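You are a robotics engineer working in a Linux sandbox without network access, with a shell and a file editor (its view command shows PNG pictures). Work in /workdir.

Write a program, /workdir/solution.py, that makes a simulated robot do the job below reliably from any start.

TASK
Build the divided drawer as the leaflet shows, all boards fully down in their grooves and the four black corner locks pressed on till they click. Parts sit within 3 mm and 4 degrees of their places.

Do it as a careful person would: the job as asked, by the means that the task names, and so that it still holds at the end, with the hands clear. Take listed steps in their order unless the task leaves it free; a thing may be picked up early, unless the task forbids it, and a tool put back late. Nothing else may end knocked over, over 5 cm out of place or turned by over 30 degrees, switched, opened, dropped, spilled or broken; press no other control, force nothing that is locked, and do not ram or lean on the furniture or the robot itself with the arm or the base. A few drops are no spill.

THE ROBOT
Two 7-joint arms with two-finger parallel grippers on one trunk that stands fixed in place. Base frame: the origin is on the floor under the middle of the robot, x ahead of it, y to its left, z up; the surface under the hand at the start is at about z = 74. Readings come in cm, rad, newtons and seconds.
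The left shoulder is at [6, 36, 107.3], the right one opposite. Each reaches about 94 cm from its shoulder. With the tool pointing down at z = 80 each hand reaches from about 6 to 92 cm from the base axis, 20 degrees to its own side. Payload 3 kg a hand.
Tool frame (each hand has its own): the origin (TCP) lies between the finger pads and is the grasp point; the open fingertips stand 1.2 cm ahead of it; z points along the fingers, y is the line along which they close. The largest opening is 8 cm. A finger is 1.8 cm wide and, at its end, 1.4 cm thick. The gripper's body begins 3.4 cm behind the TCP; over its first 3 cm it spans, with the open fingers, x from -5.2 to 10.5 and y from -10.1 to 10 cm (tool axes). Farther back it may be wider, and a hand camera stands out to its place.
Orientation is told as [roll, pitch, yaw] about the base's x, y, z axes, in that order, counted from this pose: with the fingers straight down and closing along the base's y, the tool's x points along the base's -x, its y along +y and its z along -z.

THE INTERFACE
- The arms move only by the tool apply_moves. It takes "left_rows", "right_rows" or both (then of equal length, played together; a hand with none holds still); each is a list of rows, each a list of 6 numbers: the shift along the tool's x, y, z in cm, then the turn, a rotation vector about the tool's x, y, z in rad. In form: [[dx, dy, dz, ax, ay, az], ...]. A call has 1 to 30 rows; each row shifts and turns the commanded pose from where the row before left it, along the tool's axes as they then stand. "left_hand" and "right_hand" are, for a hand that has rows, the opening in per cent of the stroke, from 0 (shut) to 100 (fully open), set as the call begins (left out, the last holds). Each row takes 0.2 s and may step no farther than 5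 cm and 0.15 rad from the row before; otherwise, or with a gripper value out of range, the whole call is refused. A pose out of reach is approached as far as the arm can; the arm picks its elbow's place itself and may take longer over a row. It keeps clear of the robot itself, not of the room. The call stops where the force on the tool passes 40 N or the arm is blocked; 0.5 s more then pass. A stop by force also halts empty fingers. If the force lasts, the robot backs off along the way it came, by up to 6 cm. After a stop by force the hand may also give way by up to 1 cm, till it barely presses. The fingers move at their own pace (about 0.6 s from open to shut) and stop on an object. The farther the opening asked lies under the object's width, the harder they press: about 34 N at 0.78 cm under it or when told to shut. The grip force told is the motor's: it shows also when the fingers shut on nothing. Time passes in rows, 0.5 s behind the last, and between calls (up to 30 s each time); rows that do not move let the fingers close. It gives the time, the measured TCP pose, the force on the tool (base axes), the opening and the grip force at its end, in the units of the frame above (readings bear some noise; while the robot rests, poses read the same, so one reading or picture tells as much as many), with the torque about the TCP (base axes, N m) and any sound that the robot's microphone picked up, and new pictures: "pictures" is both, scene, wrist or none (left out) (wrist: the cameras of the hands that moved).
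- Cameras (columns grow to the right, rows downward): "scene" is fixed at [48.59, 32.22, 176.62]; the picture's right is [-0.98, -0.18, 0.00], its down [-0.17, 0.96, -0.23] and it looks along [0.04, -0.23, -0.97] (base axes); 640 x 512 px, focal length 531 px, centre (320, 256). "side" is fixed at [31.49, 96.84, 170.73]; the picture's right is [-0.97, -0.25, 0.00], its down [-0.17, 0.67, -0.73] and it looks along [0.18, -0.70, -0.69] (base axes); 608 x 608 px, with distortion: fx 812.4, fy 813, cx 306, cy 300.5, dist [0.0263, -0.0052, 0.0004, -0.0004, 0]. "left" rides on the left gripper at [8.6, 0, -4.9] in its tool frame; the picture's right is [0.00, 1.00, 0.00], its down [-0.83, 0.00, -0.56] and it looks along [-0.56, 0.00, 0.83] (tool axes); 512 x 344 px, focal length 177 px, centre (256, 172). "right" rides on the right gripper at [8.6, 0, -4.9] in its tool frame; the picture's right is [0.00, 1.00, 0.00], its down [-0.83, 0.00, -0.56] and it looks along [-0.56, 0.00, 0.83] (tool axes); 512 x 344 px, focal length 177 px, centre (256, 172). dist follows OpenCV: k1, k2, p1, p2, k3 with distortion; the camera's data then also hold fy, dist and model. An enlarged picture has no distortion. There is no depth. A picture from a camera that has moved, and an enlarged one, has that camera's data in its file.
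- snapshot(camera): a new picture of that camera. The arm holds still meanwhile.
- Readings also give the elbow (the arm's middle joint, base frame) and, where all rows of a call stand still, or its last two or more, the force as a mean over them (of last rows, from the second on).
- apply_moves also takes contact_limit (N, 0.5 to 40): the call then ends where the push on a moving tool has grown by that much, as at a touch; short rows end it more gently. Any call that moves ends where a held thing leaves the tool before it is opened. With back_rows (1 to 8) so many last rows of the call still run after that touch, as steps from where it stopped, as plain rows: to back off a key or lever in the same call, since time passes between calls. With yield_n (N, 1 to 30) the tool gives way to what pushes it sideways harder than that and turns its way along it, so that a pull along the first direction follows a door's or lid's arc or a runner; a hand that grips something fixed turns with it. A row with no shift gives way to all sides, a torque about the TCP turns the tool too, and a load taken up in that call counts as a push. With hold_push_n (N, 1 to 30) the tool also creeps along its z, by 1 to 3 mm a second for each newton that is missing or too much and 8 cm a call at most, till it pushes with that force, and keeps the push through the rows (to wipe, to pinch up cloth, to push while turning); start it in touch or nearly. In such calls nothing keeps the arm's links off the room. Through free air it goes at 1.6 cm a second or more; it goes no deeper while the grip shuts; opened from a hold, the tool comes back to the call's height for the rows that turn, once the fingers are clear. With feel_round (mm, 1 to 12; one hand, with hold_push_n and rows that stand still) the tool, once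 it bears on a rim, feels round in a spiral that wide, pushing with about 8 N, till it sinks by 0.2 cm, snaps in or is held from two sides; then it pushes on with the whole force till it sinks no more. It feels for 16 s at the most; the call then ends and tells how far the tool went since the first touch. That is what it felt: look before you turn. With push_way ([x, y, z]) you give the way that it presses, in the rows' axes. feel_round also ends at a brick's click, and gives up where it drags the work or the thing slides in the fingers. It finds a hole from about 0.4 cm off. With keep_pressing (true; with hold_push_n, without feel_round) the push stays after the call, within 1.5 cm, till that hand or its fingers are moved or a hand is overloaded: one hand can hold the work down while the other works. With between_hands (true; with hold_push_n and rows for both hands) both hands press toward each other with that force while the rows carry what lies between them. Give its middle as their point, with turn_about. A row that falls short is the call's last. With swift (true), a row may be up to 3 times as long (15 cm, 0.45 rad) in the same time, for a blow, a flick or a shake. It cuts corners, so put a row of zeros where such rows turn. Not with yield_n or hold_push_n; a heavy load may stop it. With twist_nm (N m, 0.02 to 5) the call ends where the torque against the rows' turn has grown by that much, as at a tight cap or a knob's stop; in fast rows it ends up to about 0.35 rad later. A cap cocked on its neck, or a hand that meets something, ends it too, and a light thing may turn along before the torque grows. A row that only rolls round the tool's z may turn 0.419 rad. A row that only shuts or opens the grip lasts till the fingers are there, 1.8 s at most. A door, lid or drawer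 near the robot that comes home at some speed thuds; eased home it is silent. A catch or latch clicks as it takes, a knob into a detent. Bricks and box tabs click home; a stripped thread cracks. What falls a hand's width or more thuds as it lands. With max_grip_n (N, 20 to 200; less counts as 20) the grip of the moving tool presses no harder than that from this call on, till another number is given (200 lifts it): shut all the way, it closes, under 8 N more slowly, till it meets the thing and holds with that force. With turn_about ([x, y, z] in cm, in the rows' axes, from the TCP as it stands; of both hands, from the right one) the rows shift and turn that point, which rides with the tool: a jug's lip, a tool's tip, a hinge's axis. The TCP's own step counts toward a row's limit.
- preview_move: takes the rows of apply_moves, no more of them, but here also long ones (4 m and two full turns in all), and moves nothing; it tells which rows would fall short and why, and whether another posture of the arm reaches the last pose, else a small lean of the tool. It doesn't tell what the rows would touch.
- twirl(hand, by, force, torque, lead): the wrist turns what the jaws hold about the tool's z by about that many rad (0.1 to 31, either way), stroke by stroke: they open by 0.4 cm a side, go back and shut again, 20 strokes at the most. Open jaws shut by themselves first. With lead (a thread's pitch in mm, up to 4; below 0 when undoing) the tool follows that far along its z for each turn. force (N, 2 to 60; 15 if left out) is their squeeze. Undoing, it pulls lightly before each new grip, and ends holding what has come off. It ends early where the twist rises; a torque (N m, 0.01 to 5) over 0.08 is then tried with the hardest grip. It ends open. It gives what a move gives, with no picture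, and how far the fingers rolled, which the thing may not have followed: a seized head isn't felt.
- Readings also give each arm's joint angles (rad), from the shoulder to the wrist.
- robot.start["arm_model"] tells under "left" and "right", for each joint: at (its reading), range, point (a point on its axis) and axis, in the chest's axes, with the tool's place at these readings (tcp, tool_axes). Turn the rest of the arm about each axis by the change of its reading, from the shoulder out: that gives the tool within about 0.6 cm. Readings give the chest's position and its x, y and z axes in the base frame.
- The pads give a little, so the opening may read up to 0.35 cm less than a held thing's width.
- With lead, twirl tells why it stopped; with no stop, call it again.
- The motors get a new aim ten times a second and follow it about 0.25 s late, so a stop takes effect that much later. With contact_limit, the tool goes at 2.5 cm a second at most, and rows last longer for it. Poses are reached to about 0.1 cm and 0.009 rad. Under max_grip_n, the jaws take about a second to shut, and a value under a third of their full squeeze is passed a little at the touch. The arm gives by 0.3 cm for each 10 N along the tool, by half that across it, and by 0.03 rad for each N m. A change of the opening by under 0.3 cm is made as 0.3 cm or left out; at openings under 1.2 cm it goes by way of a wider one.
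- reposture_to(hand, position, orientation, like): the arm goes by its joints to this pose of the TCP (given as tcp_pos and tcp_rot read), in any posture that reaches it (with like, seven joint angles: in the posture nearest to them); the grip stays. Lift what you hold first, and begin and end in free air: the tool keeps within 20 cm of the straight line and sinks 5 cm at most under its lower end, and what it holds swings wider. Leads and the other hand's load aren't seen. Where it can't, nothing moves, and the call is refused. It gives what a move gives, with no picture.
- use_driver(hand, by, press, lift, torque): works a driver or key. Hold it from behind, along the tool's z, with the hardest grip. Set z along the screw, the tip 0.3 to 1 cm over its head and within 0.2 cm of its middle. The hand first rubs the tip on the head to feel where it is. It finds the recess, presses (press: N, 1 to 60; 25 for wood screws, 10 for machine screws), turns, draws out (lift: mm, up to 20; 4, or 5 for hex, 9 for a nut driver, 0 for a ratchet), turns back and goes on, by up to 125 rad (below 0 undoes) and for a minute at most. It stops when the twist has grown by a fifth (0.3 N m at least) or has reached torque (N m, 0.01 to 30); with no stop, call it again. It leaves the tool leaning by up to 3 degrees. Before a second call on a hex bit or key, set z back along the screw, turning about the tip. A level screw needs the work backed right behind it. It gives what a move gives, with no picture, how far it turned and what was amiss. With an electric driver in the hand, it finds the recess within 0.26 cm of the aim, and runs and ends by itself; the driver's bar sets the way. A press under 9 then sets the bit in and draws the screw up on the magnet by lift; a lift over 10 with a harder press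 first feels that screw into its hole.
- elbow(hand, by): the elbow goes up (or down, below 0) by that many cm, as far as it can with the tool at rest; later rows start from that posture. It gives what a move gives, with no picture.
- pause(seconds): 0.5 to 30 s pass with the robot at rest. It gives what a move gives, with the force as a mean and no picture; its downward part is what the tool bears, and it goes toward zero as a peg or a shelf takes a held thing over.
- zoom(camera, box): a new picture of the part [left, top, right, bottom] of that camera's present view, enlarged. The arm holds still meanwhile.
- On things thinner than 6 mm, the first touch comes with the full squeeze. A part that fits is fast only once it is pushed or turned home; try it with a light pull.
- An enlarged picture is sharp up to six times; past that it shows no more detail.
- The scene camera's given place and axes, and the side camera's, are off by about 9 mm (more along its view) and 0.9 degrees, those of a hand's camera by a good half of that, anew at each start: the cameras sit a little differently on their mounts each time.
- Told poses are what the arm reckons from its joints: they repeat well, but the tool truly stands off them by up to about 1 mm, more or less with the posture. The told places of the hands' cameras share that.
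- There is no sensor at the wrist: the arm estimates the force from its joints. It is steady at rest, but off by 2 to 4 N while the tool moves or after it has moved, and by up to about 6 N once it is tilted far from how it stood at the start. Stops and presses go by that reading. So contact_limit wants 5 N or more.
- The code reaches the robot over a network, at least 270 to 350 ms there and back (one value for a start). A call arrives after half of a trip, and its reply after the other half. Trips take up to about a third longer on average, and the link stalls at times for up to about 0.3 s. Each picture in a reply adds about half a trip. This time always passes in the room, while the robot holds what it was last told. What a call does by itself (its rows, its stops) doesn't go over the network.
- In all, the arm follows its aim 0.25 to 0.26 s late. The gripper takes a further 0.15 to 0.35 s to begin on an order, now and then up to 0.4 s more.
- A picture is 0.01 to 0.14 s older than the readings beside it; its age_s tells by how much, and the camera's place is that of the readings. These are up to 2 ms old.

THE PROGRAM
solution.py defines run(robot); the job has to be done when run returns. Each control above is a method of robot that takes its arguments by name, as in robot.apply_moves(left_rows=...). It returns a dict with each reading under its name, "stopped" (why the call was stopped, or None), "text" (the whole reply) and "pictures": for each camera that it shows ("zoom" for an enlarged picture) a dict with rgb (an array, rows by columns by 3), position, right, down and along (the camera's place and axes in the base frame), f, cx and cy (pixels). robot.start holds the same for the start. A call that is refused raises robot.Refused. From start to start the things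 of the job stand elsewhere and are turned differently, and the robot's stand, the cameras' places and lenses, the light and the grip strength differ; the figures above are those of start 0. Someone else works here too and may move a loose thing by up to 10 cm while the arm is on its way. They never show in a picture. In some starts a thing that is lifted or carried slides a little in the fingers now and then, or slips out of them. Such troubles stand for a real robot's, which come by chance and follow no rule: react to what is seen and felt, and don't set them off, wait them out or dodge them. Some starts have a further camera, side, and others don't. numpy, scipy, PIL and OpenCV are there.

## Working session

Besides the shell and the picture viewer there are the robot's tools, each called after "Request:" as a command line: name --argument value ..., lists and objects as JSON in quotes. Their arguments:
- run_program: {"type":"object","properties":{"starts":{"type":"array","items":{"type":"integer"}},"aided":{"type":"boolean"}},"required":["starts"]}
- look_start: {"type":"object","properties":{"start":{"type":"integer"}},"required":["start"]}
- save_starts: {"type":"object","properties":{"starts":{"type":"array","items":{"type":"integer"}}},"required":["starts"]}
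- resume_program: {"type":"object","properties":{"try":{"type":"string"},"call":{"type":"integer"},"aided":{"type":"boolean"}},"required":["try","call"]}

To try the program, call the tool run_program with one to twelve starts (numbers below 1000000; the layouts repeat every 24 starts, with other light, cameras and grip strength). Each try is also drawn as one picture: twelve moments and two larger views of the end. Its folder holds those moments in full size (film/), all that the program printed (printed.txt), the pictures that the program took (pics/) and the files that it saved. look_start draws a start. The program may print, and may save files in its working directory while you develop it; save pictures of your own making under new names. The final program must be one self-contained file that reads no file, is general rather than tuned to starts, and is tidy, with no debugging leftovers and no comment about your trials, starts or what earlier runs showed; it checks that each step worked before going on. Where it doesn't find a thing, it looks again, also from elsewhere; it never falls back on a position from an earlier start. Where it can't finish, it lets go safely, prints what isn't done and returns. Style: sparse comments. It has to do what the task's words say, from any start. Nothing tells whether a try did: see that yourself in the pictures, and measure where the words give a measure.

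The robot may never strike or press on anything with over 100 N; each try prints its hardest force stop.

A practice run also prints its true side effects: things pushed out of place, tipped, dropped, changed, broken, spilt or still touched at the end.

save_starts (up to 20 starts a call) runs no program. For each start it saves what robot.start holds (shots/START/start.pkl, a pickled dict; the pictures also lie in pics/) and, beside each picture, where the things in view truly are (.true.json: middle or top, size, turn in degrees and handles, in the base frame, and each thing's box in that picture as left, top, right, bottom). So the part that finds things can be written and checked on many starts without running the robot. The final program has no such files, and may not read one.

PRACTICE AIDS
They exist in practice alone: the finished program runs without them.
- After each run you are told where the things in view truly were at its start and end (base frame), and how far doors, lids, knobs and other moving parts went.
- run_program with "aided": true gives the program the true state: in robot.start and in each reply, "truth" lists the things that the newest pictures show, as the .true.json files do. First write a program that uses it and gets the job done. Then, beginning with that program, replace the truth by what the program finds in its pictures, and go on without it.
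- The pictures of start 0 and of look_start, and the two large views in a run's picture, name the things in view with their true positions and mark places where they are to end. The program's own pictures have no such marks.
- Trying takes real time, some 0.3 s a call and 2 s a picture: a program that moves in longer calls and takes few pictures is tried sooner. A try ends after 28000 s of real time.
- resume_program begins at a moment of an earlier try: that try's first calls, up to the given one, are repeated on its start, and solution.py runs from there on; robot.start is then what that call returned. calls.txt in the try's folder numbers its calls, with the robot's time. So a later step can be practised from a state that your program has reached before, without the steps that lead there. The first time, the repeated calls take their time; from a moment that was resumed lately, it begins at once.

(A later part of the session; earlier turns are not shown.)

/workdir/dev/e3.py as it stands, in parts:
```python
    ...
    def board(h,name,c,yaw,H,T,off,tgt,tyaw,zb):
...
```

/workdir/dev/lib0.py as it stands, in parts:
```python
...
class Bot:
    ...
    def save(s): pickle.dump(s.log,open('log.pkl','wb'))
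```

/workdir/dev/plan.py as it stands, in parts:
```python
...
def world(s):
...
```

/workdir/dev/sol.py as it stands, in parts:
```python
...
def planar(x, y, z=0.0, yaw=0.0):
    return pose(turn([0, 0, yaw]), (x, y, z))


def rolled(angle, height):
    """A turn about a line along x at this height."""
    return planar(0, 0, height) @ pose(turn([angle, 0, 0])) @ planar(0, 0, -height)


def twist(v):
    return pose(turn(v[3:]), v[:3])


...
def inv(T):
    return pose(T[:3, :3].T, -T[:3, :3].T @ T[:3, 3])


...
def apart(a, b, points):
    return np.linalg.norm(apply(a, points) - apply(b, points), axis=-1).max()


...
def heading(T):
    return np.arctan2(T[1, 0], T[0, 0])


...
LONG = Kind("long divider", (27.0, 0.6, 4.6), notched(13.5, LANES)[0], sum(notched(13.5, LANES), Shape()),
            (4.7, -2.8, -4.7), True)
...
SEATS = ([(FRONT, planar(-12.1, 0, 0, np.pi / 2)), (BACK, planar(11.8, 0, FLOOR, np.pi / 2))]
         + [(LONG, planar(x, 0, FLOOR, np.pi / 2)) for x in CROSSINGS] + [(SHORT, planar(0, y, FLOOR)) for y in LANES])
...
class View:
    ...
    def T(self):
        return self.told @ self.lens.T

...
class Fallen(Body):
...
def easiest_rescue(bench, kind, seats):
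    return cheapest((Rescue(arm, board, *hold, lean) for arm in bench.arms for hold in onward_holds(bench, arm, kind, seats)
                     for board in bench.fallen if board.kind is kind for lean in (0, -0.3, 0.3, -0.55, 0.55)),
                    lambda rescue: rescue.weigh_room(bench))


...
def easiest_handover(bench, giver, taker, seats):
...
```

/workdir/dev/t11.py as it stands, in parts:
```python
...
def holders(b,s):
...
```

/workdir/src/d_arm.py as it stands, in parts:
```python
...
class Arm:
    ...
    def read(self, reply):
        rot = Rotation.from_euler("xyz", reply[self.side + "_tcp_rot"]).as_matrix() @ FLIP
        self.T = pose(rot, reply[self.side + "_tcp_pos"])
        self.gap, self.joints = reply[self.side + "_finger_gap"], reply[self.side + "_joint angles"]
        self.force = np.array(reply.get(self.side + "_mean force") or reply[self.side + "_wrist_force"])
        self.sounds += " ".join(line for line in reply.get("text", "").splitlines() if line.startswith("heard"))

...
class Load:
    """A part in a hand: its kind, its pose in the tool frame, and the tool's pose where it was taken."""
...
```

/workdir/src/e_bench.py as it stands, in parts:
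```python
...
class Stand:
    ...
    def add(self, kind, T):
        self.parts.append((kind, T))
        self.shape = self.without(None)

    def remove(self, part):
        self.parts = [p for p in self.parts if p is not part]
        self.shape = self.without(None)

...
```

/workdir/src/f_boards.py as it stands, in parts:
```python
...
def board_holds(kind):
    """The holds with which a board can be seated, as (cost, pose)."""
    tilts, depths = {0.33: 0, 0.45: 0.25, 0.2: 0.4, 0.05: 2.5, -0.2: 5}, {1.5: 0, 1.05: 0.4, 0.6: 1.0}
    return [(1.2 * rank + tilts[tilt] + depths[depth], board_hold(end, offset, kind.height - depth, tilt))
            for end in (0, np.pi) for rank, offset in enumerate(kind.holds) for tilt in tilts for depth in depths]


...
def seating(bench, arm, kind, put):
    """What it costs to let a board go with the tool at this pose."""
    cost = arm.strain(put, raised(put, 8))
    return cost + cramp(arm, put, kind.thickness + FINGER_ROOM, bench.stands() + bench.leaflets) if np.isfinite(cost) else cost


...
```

```bash
cd /workdir; cat > dev/f2.py <<'EOF'
import sys; sys.argv=['x']
exec(open('/workdir/dev/plan.py').read())
def hd(H): return 'hold %s z %s' % (H[:3, 3].round(1), H[:3, 2].round(2))
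def chain(b,kind,seats):
    t=time.time(); r=easiest_rescue(b,kind,seats)
    if r is None: print('   NO RESCUE',round(time.time()-t,1)); return
    print('   rescue',r.arm.side,hd(r.hold),'toolz',(r.board.T@r.enter)[:3,2].round(2),'open',r.opening,'cost',round(r.cost+39,1),round(time.time()-t,1),'s')
    r.arm.load=Load(kind,inv(r.hold),None); r.arm.gap=r.width; b.fallen.remove(r.board)
    for _ in range(4):
        giver,taker=sorted(b.arms,key=lambda a:a.load is None); hold=inv(giver.load.T)
        if any(apart(hold,u,np.eye(3)*3)<.75 for _,u in board_holds(kind)) and any(np.isfinite(seating(b,giver,kind,b.drawer.T@s@hold)) for s in seats): print('   seat by',giver.side); break
        t=time.time(); h=easiest_handover(b,giver,taker,seats)
        if h is None: print('   NO HANDOVER'); break
        print('   hand',taker.side,hd(h.hold),'at',h.T[:3,3].round(),round(np.degrees(heading(h.T))),h.give[:3,2].round(2),h.take[:3,2].round(2),'cost',round(h.cost,1),round(time.time()-t,1),'s')
        taker.load=Load(kind,inv(h.hold),None); taker.gap=h.width; giver.load=None
    for a in b.arms: a.load=None
if __name__=='__main__':
  for s in (1,4,12,22):
    b=world(s); print(s,b.drawer.T[:2,3].round(),round(np.degrees(heading(b.drawer.T))))
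    for k,seat in SEATS[:2]: b.drawer.add(k,seat); b.holders[0].remove([p for p in b.holders[0].parts if p[0] is k][0])
    seat=SEATS[2][1]; seats=[seat,seat@planar(0,0,0,np.pi)]
    b.fallen=[Fallen(LONG,b.drawer.T@planar(0,4,4.4,1.2)@twist([0,0,0,0,-.25,0])@planar(0,0,-2.3)@rolled(np.pi/2,2.3))]
    chain(b,LONG,seats)
EOF
python3 dev/f2.py
```

```text
1 [63.  4.] 0
   rescue left hold [ 6.  -0.1  2.3] z [ 0. -1.  0.] toolz [ 0.09  0.23 -0.97] open 6.3999999999999995 cost 9.5 2.1 s
   hand right hold [-4.7  0.   3.1] z [-0.05  0.   -1.  ] at [62.  5. 87.] 30 [ 0.35 -0.61 -0.71] [-0.4   0.59 -0.71] cost 2.8 1.5 s
   seat by right
4 [ 47. -41.] 0
   rescue right hold [-3.  -0.1  2.3] z [-0.25 -0.97  0.  ] toolz [ 0. -0. -1.] open 6.3999999999999995 cost 10.5 2.2 s
   hand left hold [10.5 -0.   3.1] z [ 0.  0. -1.] at [47. -1. 87.] 150 [ 0.56  0.47 -0.69] [-0.35 -0.61 -0.71] cost 13.3 1.1 s
   hand right hold [-4.7  0.   3.1] z [-0.05  0.   -1.  ] at [49.  1. 87.] 90 [ 0.71 -0.   -0.71] [ 0.71 -0.05 -0.71] cost 6.2 2.8 s
   seat by right
12 [72.  4.] 0
   rescue left hold [ 6.  -0.1  2.3] z [ 0. -1.  0.] toolz [ 0.09  0.23 -0.97] open 6.3999999999999995 cost 9.5 2.5 s
   hand right hold [-4.7  0.   3.1] z [-0.05  0.   -1.  ] at [72.  5. 87.] 0 [ 0.   -0.71 -0.71] [-0.05  0.71 -0.71] cost 2.8 1.5 s
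   seat by right
22 [72. -6.] 0
   rescue left hold [ 6.  -0.1  2.3] z [ 0. -1.  0.] toolz [ 0.09  0.23 -0.97] open 6.3999999999999995 cost 9.9 2.4 s
   hand right hold [-4.7  0.   3.1] z [-0.05  0.   -1.  ] at [72. -5. 87.] 30 [ 0.35 -0.61 -0.71] [-0.4   0.59 -0.71] cost 2.8 1.8 s
   seat by right
```

Request:
run_program --starts '[0,2,5,7]' --aided true

```text
start 0: the program ran to its end; ended at 567 s after 222 calls; force stops 0; side effects: wj cross0 is still touched; picture: runs/022_start0/film.png
truly, at the start (base frame, cm): drawer front middle [51.5, 36.0, 77.6], turned 180.0 degrees; drawer back middle [51.5, 30.4, 77.2], turned 180.0 degrees; long divider middle [51.5, 26.7, 76.8], turned 0.0 degrees; long divider middle [51.5, 23.3, 76.8], turned 0.0 degrees; long divider middle [51.3, -15.5, 76.8], turned 6.0 degrees; short divider middle [51.7, -19.0, 76.8], turned 6.0 degrees; short divider middle [52.0, -22.5, 76.8], turned 6.0 degrees; short divider middle [52.4, -25.9, 76.8], turned 6.0 degrees; corner lock middle [35.9, -21.5, 74.6], turned 112.0 degrees; corner lock middle [69.2, -13.1, 74.6], turned 16.0 degrees; corner lock middle [60.4, -32.3, 74.6], turned -37.0 degrees; corner lock middle [71.3, -28.9, 74.6], turned -132.0 degrees; wide board holder middle [51.5, 29.2, 74.9], turned -90.0 degrees; narrow board holder middle [51.9, -20.7, 74.9], turned -84.0 degrees; blue valve middle [63.0, -38.5, 76.7], turned -90.0 degrees; drawer base middle [53.3, 3.6, 77.4], turned -90.0 degrees
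truly, at the end (base frame, cm): drawer front middle [39.5, 3.6, 77.1], turned -90.0 degrees; drawer back middle [64.4, 3.6, 77.5], turned -90.0 degrees; long divider middle [41.5, 47.3, 112.2], turned 23.0 degrees; long divider middle [46.9, 3.7, 77.1], turned 90.0 degrees; long divider middle [52.6, 3.7, 77.1], turned -90.0 degrees; short divider middle [51.7, -19.0, 76.8], turned 6.0 degrees; short divider middle [52.0, -22.5, 76.8], turned 6.0 degrees; short divider middle [52.4, -25.9, 76.8], turned 6.0 degrees; corner lock middle [35.9, -21.5, 74.6], turned 112.0 degrees; corner lock middle [69.2, -13.1, 74.6], turned 16.0 degrees; corner lock middle [60.4, -32.3, 74.6], turned -37.0 degrees; corner lock middle [71.3, -28.9, 74.6], turned -132.0 degrees; wide board holder middle [51.5, 29.2, 74.9], turned -90.0 degrees
Not done: it found no way there; nothing moved. Parts not fitted: {'long divider': 1, 'short divider': 3, 'corner lock': 4}
The left hand isn't clear: it found no way there; nothing moved

start 2: the program ran to its end; ended at 587 s after 208 calls; force stops 0; side effects: none; picture: runs/022_start2/film.png
truly, at the start (base frame, cm): drawer front middle [52.5, 34.7, 77.6], turned -179.0 degrees; drawer back middle [52.5, 29.1, 77.2], turned -179.0 degrees; long divider middle [52.6, 25.4, 76.8], turned 1.0 degrees; long divider middle [52.6, 22.0, 76.8], turned 1.0 degrees; long divider middle [51.5, -15.8, 76.8], turned -2.0 degrees; short divider middle [51.4, -19.3, 76.8], turned -2.0 degrees; short divider middle [51.3, -22.8, 76.8], turned -2.0 degrees; short divider middle [51.2, -26.3, 76.8], turned -2.0 degrees; corner lock middle [34.7, -20.8, 74.6], turned -47.0 degrees; corner lock middle [73.1, -22.0, 74.6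], turned 87.0 degrees; corner lock middle [71.3, -27.7, 74.6], turned -36.0 degrees; corner lock middle [67.9, -20.9, 74.6], turned -29.0 degrees; wide board holder middle [52.5, 27.9, 74.9], turned -89.0 degrees; narrow board holder middle [51.3, -21.1, 74.9], turned -92.0 degrees; drawer base middle [53.3, 3.6, 77.4], turned -90.0 degrees; blue valve middle [63.0, -38.5, 76.7], turned -90.0 degrees
truly, at the end (base frame, cm): drawer front middle [39.5, 2.7, 77.1], turned -89.0 degrees; drawer back middle [52.0, 26.9, 76.5], turned -175.0 degrees; long divider middle [52.3, 23.4, 76.7], turned 6.0 degrees; long divider middle [52.8, 20.2, 76.8], turned 5.0 degrees; long divider middle [51.5, -15.8, 76.8], turned -2.0 degrees; short divider middle [51.4, -19.3, 76.8], turned -2.0 degrees; short divider middle [51.3, -22.8, 76.8], turned -2.0 degrees; short divider middle [51.2, -26.3, 76.8], turned -2.0 degrees; corner lock middle [34.7, -20.8, 74.6], turned -47.0 degrees; corner lock middle [73.1, -22.0, 74.6], turned 87.0 degrees; corner lock middle [71.3, -27.7, 74.6], turned -36.0 degrees; corner lock middle [67.9, -20.9, 74.6], turned -29.0 degrees
truly, parts that move: jack crank turns from 0 (shut) to 5400 (open) degrees: -0 at the start, -0 to -0 on the way, -0 at the end
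Not done: no hand can take up the fallen back. Parts not fitted: {'back': 1, 'long divider': 3, 'short divider': 3, 'corner lock': 4}

start 5: the program ran to its end; ended at 361 s after 136 calls; force stops 0; side effects: none; picture: runs/022_start5/film.png
truly, at the start (base frame, cm): drawer front middle [54.7, 25.6, 77.6], turned -180.0 degrees; drawer back middle [54.8, 20.0, 77.2], turned -180.0 degrees; long divider middle [54.8, 16.3, 76.8], turned 0.0 degrees; long divider middle [54.8, 12.9, 76.8], turned 0.0 degrees; long divider middle [49.5, -25.0, 76.8], turned -1.0 degrees; short divider middle [49.4, -28.5, 76.8], turned -1.0 degrees; short divider middle [49.4, -32.0, 76.8], turned -1.0 degrees; short divider middle [49.4, -35.5, 76.8], turned -1.0 degrees; corner lock middle [35.1, -8.7, 74.6], turned 48.0 degrees; corner lock middle [69.4, -28.3, 74.6], turned 87.0 degrees; corner lock middle [34.6, -38.2, 74.6], turned 61.0 degrees; corner lock middle [37.2, -17.1, 74.6], turned -139.0 degrees; wide board holder middle [54.8, 18.8, 74.9], turned -90.0 degrees; drawer leaflet middle [85.3, -3.4, 87.3], turned -100.0 degrees; narrow board holder middle [49.4, -30.3, 74.9], turned -91.0 degrees; drawer base middle [53.2, -6.4, 77.4], turned -90.0 degrees
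truly, at the end (base frame, cm): drawer front middle [39.4, -6.3, 77.1], turned -90.0 degrees; drawer back middle [64.4, -6.3, 77.5], turned -90.0 degrees; long divider middle [54.8, 16.3, 76.8], turned 0.0 degrees; long divider middle [55.4, 12.3, 76.2], turned 0.0 degrees; long divider middle [46.9, -6.4, 77.1], turned 90.0 degrees; short divider middle [49.4, -28.5, 76.8], turned -1.0 degrees; short divider middle [49.4, -32.0, 76.8], turned -1.0 degrees; short divider middle [49.4, -35.5, 76.8], turned -1.0 degrees; corner lock middle [35.1, -8.7, 74.6], turned 48.0 degrees; corner lock middle [69.4, -28.3, 74.6], turned 87.0 degrees; corner lock middle [34.6, -38.2, 74.6], turned 61.0 degrees; corner lock middle [37.2, -17.1, 74.6], turned -139.0 degrees
Not done: no hand can take up the fallen long divider. Parts not fitted: {'long divider': 2, 'short divider': 3, 'corner lock': 4}

start 7: the program ran to its end; ended at 610 s after 256 calls; force stops 0; side effects: none; picture: runs/022_start7/film.png
truly, at the start (base frame, cm): drawer front middle [50.6, 29.8, 77.6], turned 180.0 degrees; drawer back middle [50.5, 24.2, 77.2], turned 180.0 degrees; long divider middle [50.5, 20.5, 76.8], turned 0.0 degrees; long divider middle [50.5, 17.1, 76.8], turned 0.0 degrees; long divider middle [46.5, -21.4, 76.8], turned 0.0 degrees; short divider middle [46.5, -24.9, 76.8], turned 0.0 degrees; short divider middle [46.5, -28.4, 76.8], turned 0.0 degrees; short divider middle [46.5, -31.9, 76.8], turned 0.0 degrees; corner lock middle [31.9, -31.5, 74.6], turned -46.0 degrees; corner lock middle [31.2, -25.9, 74.6], turned 135.0 degrees; corner lock middle [31.7, -36.4, 74.6], turned -82.0 degrees; corner lock middle [64.5, -30.0, 74.6], turned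 -155.0 degrees; wide board holder middle [50.5, 23.0, 74.9], turned -90.0 degrees; narrow board holder middle [46.5, -26.6, 74.9], turned -90.0 degrees; blue valve middle [58.0, -43.5, 76.7], turned -90.0 degrees; drawer base middle [48.3, -1.4, 77.4], turned -90.0 degrees
truly, at the end (base frame, cm): drawer front middle [34.4, -1.5, 77.1], turned -90.0 degrees; drawer back middle [59.4, -1.4, 77.5], turned -90.0 degrees; long divider middle [41.9, -1.4, 77.1], turned 90.0 degrees; long divider middle [47.5, -1.4, 77.1], turned 90.0 degrees; long divider middle [53.1, -1.4, 77.1], turned 90.0 degrees; short divider middle [47.5, -1.5, 77.1], turned 0.0 degrees; short divider middle [47.5, -8.0, 77.1], turned 0.0 degrees; short divider middle [47.6, 5.2, 77.1], turned 0.0 degrees; corner lock middle [31.9, -31.5, 74.6], turned -46.0 degrees; corner lock middle [31.2, -25.9, 74.6], turned 135.0 degrees; corner lock middle [31.7, -36.4, 74.6], turned -82.0 degrees; corner lock middle [64.5, -30.0, 74.6], turned -155.0 degrees
truly, parts that move: jack crank turns from 0 (shut) to 5400 (open) degrees: -0 at the start, -0 to -0 on the way, -0 at the end
```

```bash
cd /workdir; cat > dev/sum.sh <<'EOF'
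#!/bin/bash
# key lines of traces
for d in "$@"; do echo "== $d"; grep -E "drop at|DROPPED|LOST|STUCK|fallen_pose|truth|KNOCKED|RESCUE|taken |HANDOVER|handed|preview|INSPECT|STRAIGHTEN|  ! |pic [0-9]+ fallen|press_lock|take_lock" $d/trace.txt | grep -v "drop at" | sed -E 's/^\[([0-9]+) [0-9]+\]/\1/; s/ +/ /g; s/joints.*//' | cut -c1-190; done
EOF
chmod +x dev/sum.sh; dev/sum.sh runs/022_start{0,2,5,7}
```

```text
== runs/022_start0
46 INSPECT front down
66 INSPECT back down
76 DROPPED long divider (50.21,12.59,82.51,-44.65) run build
85 fallen_pose 4 score 71.7 [48.9 10.4 78.6] yaw -41 tilt 90 pitch -15 last [50.2 12.6 82.5]
85 truth long divider [48.9, 10.3, 78.6] yaw -42.0 tilt 90 ERR 0.09
85 pic 10 fallen
85 RESCUE left hold [ 6. -0.1 2.3] z [ 0. -1. 0.] tool z [-0.2 0.16 -0.97] lean False open 6.4 cost 9.1
107 taken 4.54 [ 0.04 0.04 -1.45]
108 HANDOVER right hold [-4.7 0. 3.1] z [-0.05 0. -1. ] at (51.74,4.99,87.38,30.00) z [ 0.35 -0.61 -0.71] [-0.4 0.59 -0.71] cost 2.9
119 handed True gaps 7.03 0.59 moved [-0.046 -0.021 -0.077 0.005 0.001 0.006] 
140 INSPECT long divider down
150 DROPPED long divider (51.28,-15.50,82.43,6.09) run build
159 fallen_pose 4 score 56.8 [ 51.3 -15.5 76.8] yaw 6 tilt 0 pitch 0 last [ 51.3 -15.5 82.4]
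159 truth long divider [51.3, -15.5, 76.8] yaw 6.0 tilt 0 ERR 0.05
159 pic 16 fallen
159 RESCUE right hold [ 4.7 -0. 3.6] z [ 0.2 -0. -0.98] tool z [ 0.2 0.02 -0.98] lean 0.0 open 1.4 cost 1.5
167 taken 0.59 [0.43 0.17 0.1 ]
187 INSPECT long divider down
190 STRAIGHTEN left [-2.201, 1.316, 2.34, 2.56, -0.782, 1.735, 0.925] [-0.269, -0.792, -0.017, 2.642, -0.016, 1.288, 0.126]
201 DROPPED long divider (55.60,9.28,82.40,64.38) run build
210 fallen_pose 4 score 62.0 [56. 10.5 80.5] yaw 50 tilt 86 pitch 3 last [55.6 9.3 82.4]
210 truth long divider [55.9, 10.4, 80.5] yaw 50.0 tilt 86 ERR 0.1
210 pic 20 fallen
210 RESCUE left hold [-6. -0.1 2.3] z [ 0. -1. 0.] tool z [ 0.09 -0.01 -1. ] lean False open 6.4 cost 7.8
216 taken 4.51 [-0.47 -1.01 -0.9 ]
217 HANDOVER right hold [ 4.7 -0. 3.1] z [ 0.05 -0. -1. ] at (53.41,5.09,87.42,-30.00) z [-0.35 -0.61 -0.71] [ 0.4 0.59 -0.71] cost 3.0
== runs/022_start2
36 INSPECT front down
46 DROPPED back (53.68,25.02,82.49,13.33) run build
56 fallen_pose 4 score 60.7 [51.4 28.7 76.5] yaw 2 tilt 90 pitch 0 last [53.7 25. 82.5]
56 truth drawer back [51.4, 28.7, 76.5] yaw -178.0 tilt 90 ERR 0.03
56 pic 6 fallen
56 RESCUE left hold [-6. -1.3 2.7] z [ 0. 0.85 -0.52] tool z [ 0.01 -0.52 -0.85] lean False open 6.2 cost 17.6
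78 LOST back (51.48,26.00,76.52,1.58) fetch_fallen g
87 KNOCKED long divider [ 0.048 0.201 -0.054 0.155 0.001 0.005]
87 fallen_pose 4 score 65.6 [51.5 27. 76.5] yaw 4 tilt 91 pitch 0 last [51.5 26. 76.5]
87 truth drawer back [51.5, 27.0, 76.5] yaw -177.0 tilt 90 ERR 0.03
87 pic 8 fallen
87 RESCUE left hold [-12. -1.3 2.7] z [ 0. 0.85 -0.52] tool z [ 0.03 -0.53 -0.85] lean False open 6.7 cost 22.2
95 LOST back (51.69,24.29,76.52,3.52) fetch_fallen g
104 KNOCKED long divider [-0.103 0.034 0.003 0.139 0.001 -0.001]
104 fallen_pose 4 score 51.7 [51.7 26.5 76.5] yaw 6 tilt 90 pitch 0 last [51.7 24.3 76.5]
104 truth drawer back [51.7, 26.5, 76.5] yaw -174.0 tilt 90 ERR 0.03
104 pic 9 fallen
104 RESCUE left hold [-7.5 -1.3 2.7] z [ 0. 0.96 -0.3 ] tool z [ 0.03 -0.3 -0.95] lean False open 7.2 cost 17.2
110 LOST back (51.96,23.84,76.52,5.92) fetch_fallen g
119 fallen_pose 4 score 50.9 [51.7 26.5 76.5] yaw 6 tilt 90 pitch 0 last [52. 23.8 76.5]
119 truth drawer back [51.7, 26.5, 76.5] yaw -174.0 tilt 90 ERR 0.02
119 pic 10 fallen
119 RESCUE left hold [-7.5 -0.8 2.7] z [ 0. 1. -0.] tool z [-0. -0. -1.] lean False open 7.2 cost 15.5
127 LOST back (51.97,23.83,76.53,5.93) fetch_fallen g
136 fallen_pose 4 score 52.0 [51.7 26.5 76.5] yaw 6 tilt 90 pitch 0 last [52. 23.8 76.5]
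136 truth drawer back [51.6, 26.5, 76.5] yaw -174.0 tilt 90 ERR 0.09
136 pic 11 fallen
136 RESCUE left hold [-7.5 -1.3 2.7] z [ 0.25 0.97 -0. ] tool z [ 0.24 0.02 -0.97] lean False open 7.2 cost 18.3
142 LOST back (51.95,23.85,76.56,5.90) fetch_fallen g
153 fallen_pose 4 score 51.4 [51.7 26.5 76.6] yaw 6 tilt 91 pitch 0 last [52. 23.8 76.6]
153 truth drawer back [51.6, 26.5, 76.5] yaw -174.0 tilt 90 ERR 0.09
153 pic 12 fallen
153 RESCUE left hold [-7.5 -1.3 2.7] z [-0.25 0.97 -0. ] tool z [-0.25 -0.04 -0.97] lean False open 7.2 cost 17.9
159 LOST back (51.95,23.83,76.59,5.96) fetch_fallen g
168 fallen_pose 4 score 51.4 [51.7 26.5 76.5] yaw 6 tilt 90 pitch 0 last [51.9 23.8 76.6]
168 truth drawer back [51.6, 26.5, 76.5] yaw -174.0 tilt 90 ERR 0.08
168 pic 13 fallen
168 RESCUE right hold [-7.5 -0.8 2.7] z [ 0. 1. -0.] tool z [-0. -0.01 -1. ] lean False open 7.2 cost 16.0
181 LOST back (51.95,23.82,76.54,5.91) fetch_fallen g
190 fallen_pose 4 score 65.9 [51.5 26.6 76.5] yaw 6 tilt 90 pitch 0 last [52. 23.8 76.5]
190 truth drawer back [51.6, 26.6, 76.5] yaw -174.0 tilt 90 ERR 0.07
190 pic 14 fallen
190 RESCUE right hold [-12. -1.3 2.7] z [ 0.25 0.97 -0. ] tool z [ 0.25 0.02 -0.97] lean False open 7.2 cost 19.4
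197 LOST back (51.81,23.88,76.48,5.65) fetch_fallen g
206 fallen_pose 4 score 71.8 [51.9 26.9 76.5] yaw 5 tilt 90 pitch 0 last [51.8 23.9 76.5]
206 truth drawer back [52.0, 26.9, 76.5] yaw -175.0 tilt 90 ERR 0.11
206 pic 15 fallen
206 RESCUE NONE
== runs/022_start5
26 DROPPED front (41.62,-3.87,82.54,83.64) run build
35 fallen_pose 4 score 98.6 [41.6 -1.7 81.1] yaw 71 tilt 15 pitch 15 last [41.6 -3.9 82.5]
35 truth drawer front [41.6, -1.7, 81.1] yaw -109.0 tilt 15 ERR 0.05
35 pic 4 fallen
35 RESCUE right hold [-4.9 0. 4.7] z [-0.32 0. -0.95] tool z [-0.1 -0.05 -0.99] lean 0.0 open 3.6 cost -1.5
56 taken 1.79 [-0.56 1.04 -2.78]
76 INSPECT front down
97 INSPECT back down
116 INSPECT long divider down
126 DROPPED long divider (54.81,6.88,82.53,32.56) run build
135 fallen_pose 4 score 51.4 [55.3 12.2 76.2] yaw 1 tilt 90 pitch 0 last [54.8 6.9 82.5]
135 truth long divider [55.4, 12.3, 76.2] yaw 0.0 tilt 90 ERR 0.11
135 pic 13 fallen
135 RESCUE NONE
== runs/022_start7
37 INSPECT front down
47 DROPPED back (50.57,24.10,82.49,-0.44) run build
57 fallen_pose 4 score 54.1 [50.6 24.1 77.3] yaw 0 tilt 1 pitch 0 last [50.6 24.1 82.5]
57 truth drawer back [50.6, 24.1, 77.2] yaw 180.0 tilt 0 ERR 0.07
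57 pic 7 fallen
57 RESCUE left hold [ 4.9 -0. 4.4] z [ 0.32 -0. -0.95] tool z [ 0.32 -0.01 -0.95] lean 0.0 open 3.0 cost 1.0
79 taken 1.22 [-1.23 -1.51 -1.36]
101 INSPECT back down
111 DROPPED long divider (49.82,13.89,82.53,-12.89) run build
120 KNOCKED long divider [-0.029 -0.207 0.005 -0.311 0.001 0.001]
120 fallen_pose 4 score 44.2 [50. 17.3 77.3] yaw -15 tilt 27 pitch -5 last [49.8 13.9 82.5]
120 truth long divider [50.0, 17.3, 77.3] yaw -15.0 tilt 28 ERR 0.04
120 pic 12 fallen
120 RESCUE left hold [ 4.7 -0. 3.1] z [ 0.2 -0. -0.98] tool z [ 0.2 -0.3 -0.93] lean 0.0 open 2.4 cost 1.4
127 taken 0.61 [-0.78 0.61 -0.21]
148 INSPECT long divider down
148 RESCUE left hold [ 4.7 -0. 3.1] z [ 0.32 -0. -0.95] tool z [ 0.13 -0.47 -0.88] lean 0.0 open 2.4 cost 1.0
155 taken 0.61 [-1.06 -0.24 -1.25]
176 INSPECT long divider down
194 INSPECT long divider down
212 INSPECT short divider down
222 DROPPED short divider (47.44,-1.48,81.45,0.11) run build
231 fallen_pose 4 score 37.9 [47.5 -1.5 77.3] yaw 0 tilt 1 pitch 0 last [47.4 -1.5 81.5]
231 truth short divider [47.5, -1.5, 77.1] yaw 0.0 tilt 0 ERR 0.18
231 pic 22 fallen
245 DROPPED short divider (47.54,5.19,81.46,0.19) run build
254 fallen_pose 4 score 36.3 [47.6 5.3 77.3] yaw 0 tilt 1 pitch 0 last [47.5 5.2 81.5]
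254 truth short divider [47.6, 5.2, 77.1] yaw 0.0 tilt 0 ERR 0.19
254 pic 24 fallen
```

```bash
cd /workdir; tail -8 runs/022_start0/trace.txt | cut -c1-200; grep "joints" runs/022_start0/trace.txt | cut -c1-200 | head; grep -A6 RESCUE runs/022_start2/trace.txt | grep "guarded\|align" | cut -c1-160 | head -12; python3 - <<'EOF'
import glob
from PIL import Image
ims=[Image.open(glob.glob(f'/workdir/runs/022_start{s}/d{i:03d}_*')[0]) for s,i in ((2,6),(2,10),(5,13))]
o=Image.new('RGB',(1536,344*3))
for k,i in enumerate(ims): o.paste(i.crop((0,0,1024,344)),(0,344*k)); o.paste(i.crop((1536,0,2048,344)),(1024,344*k))
o.save('/workdir/pics/a.png')
EOF
```

```text
[210 76] RESCUE left hold [-6.  -0.1  2.3] z [ 0. -1.  0.] tool z [ 0.09 -0.01 -1.  ] lean False open 6.4 cost 7.8
[213 76] align 0.34 -3/-1,-5 slack 7.0
[214 76] guarded -2.67 went [ 0.22 -0.03 -2.63] z 79.96 F [0.49 0.52 0.39] gap 6.44 
[216 76] guarded 3.0 went [-0.01  0.    2.97] z 82.94 F [-0.47 -1.01 -0.9 ] gap 4.51 
[216 76] taken 4.51 [-0.47 -1.01 -0.9 ]
[217 76] pic 21 taken
[217 77] HANDOVER right hold [ 4.7 -0.   3.1] z [ 0.05 -0.   -1.  ] at (53.41,5.09,87.42,-30.00) z [-0.35 -0.61 -0.71] [ 0.4   0.59 -0.71] cost 3.0
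[222 78] END
[109 46] joints left [-0.588, 0.744, 1.086, 2.4, 0.267, -0.248, -2.73] [57.76  6.56 88.86]
[119 46] handed True gaps 7.03 0.59 moved [-0.046 -0.021 -0.077  0.005  0.001  0.006] joints [-1.094, 0.595, 1.473, 2.609, 0.206, -0.112, -2.648] [0.403, 0.389, 0.12, 2.087, 0.93, 1.004, -0.691]
[73 44] align 0.42 6/1,1 slack 11.9
[74 44] guarded -2.31 went [ 0.18 -1.28 -2.11] z 77.87 F [ 0.9  0.9 -1.5] gap 6.19 STOP
[90 58] align 0.65 0/-9,-10 slack 6.0
[91 58] guarded -2.3 went [ 0.12 -1.07 -1.95] z 77.99 F [ 1.6  0.5 -0.3] gap 6.76 STOP
[107 70] align 0.3 2/-4,3 slack 10.0
[108 70] guarded -2.51 went [ 0.06 -0.47 -1.24] z 78.93 F [2.2 1.5 2.4] gap 7.18 STOP
[124 82] align 0.92 -8/0,-5 -6/-4,-7 -3/-8,-6 slack 11.4
[125 82] guarded -2.92 went [-0.07  0.04  0.1 ] z 80.17 F [ 0.5 -1.6  2.2] gap 7.14 STOP
[139 96] align 0.38 -6/4,3 slack 7.1
[140 96] guarded -2.7 went [-0.02 -0.03  0.  ] z 80.33 F [ 2.7 -0.9  2.6] gap 7.18 STOP
[156 107] align 0.72 11/-4,-2 slack 16.7
[157 107] guarded -2.64 went [ 0.02  0.01 -0.24] z 80.1 F [1.6 0.6 0.2] gap 7.14 STOP
```

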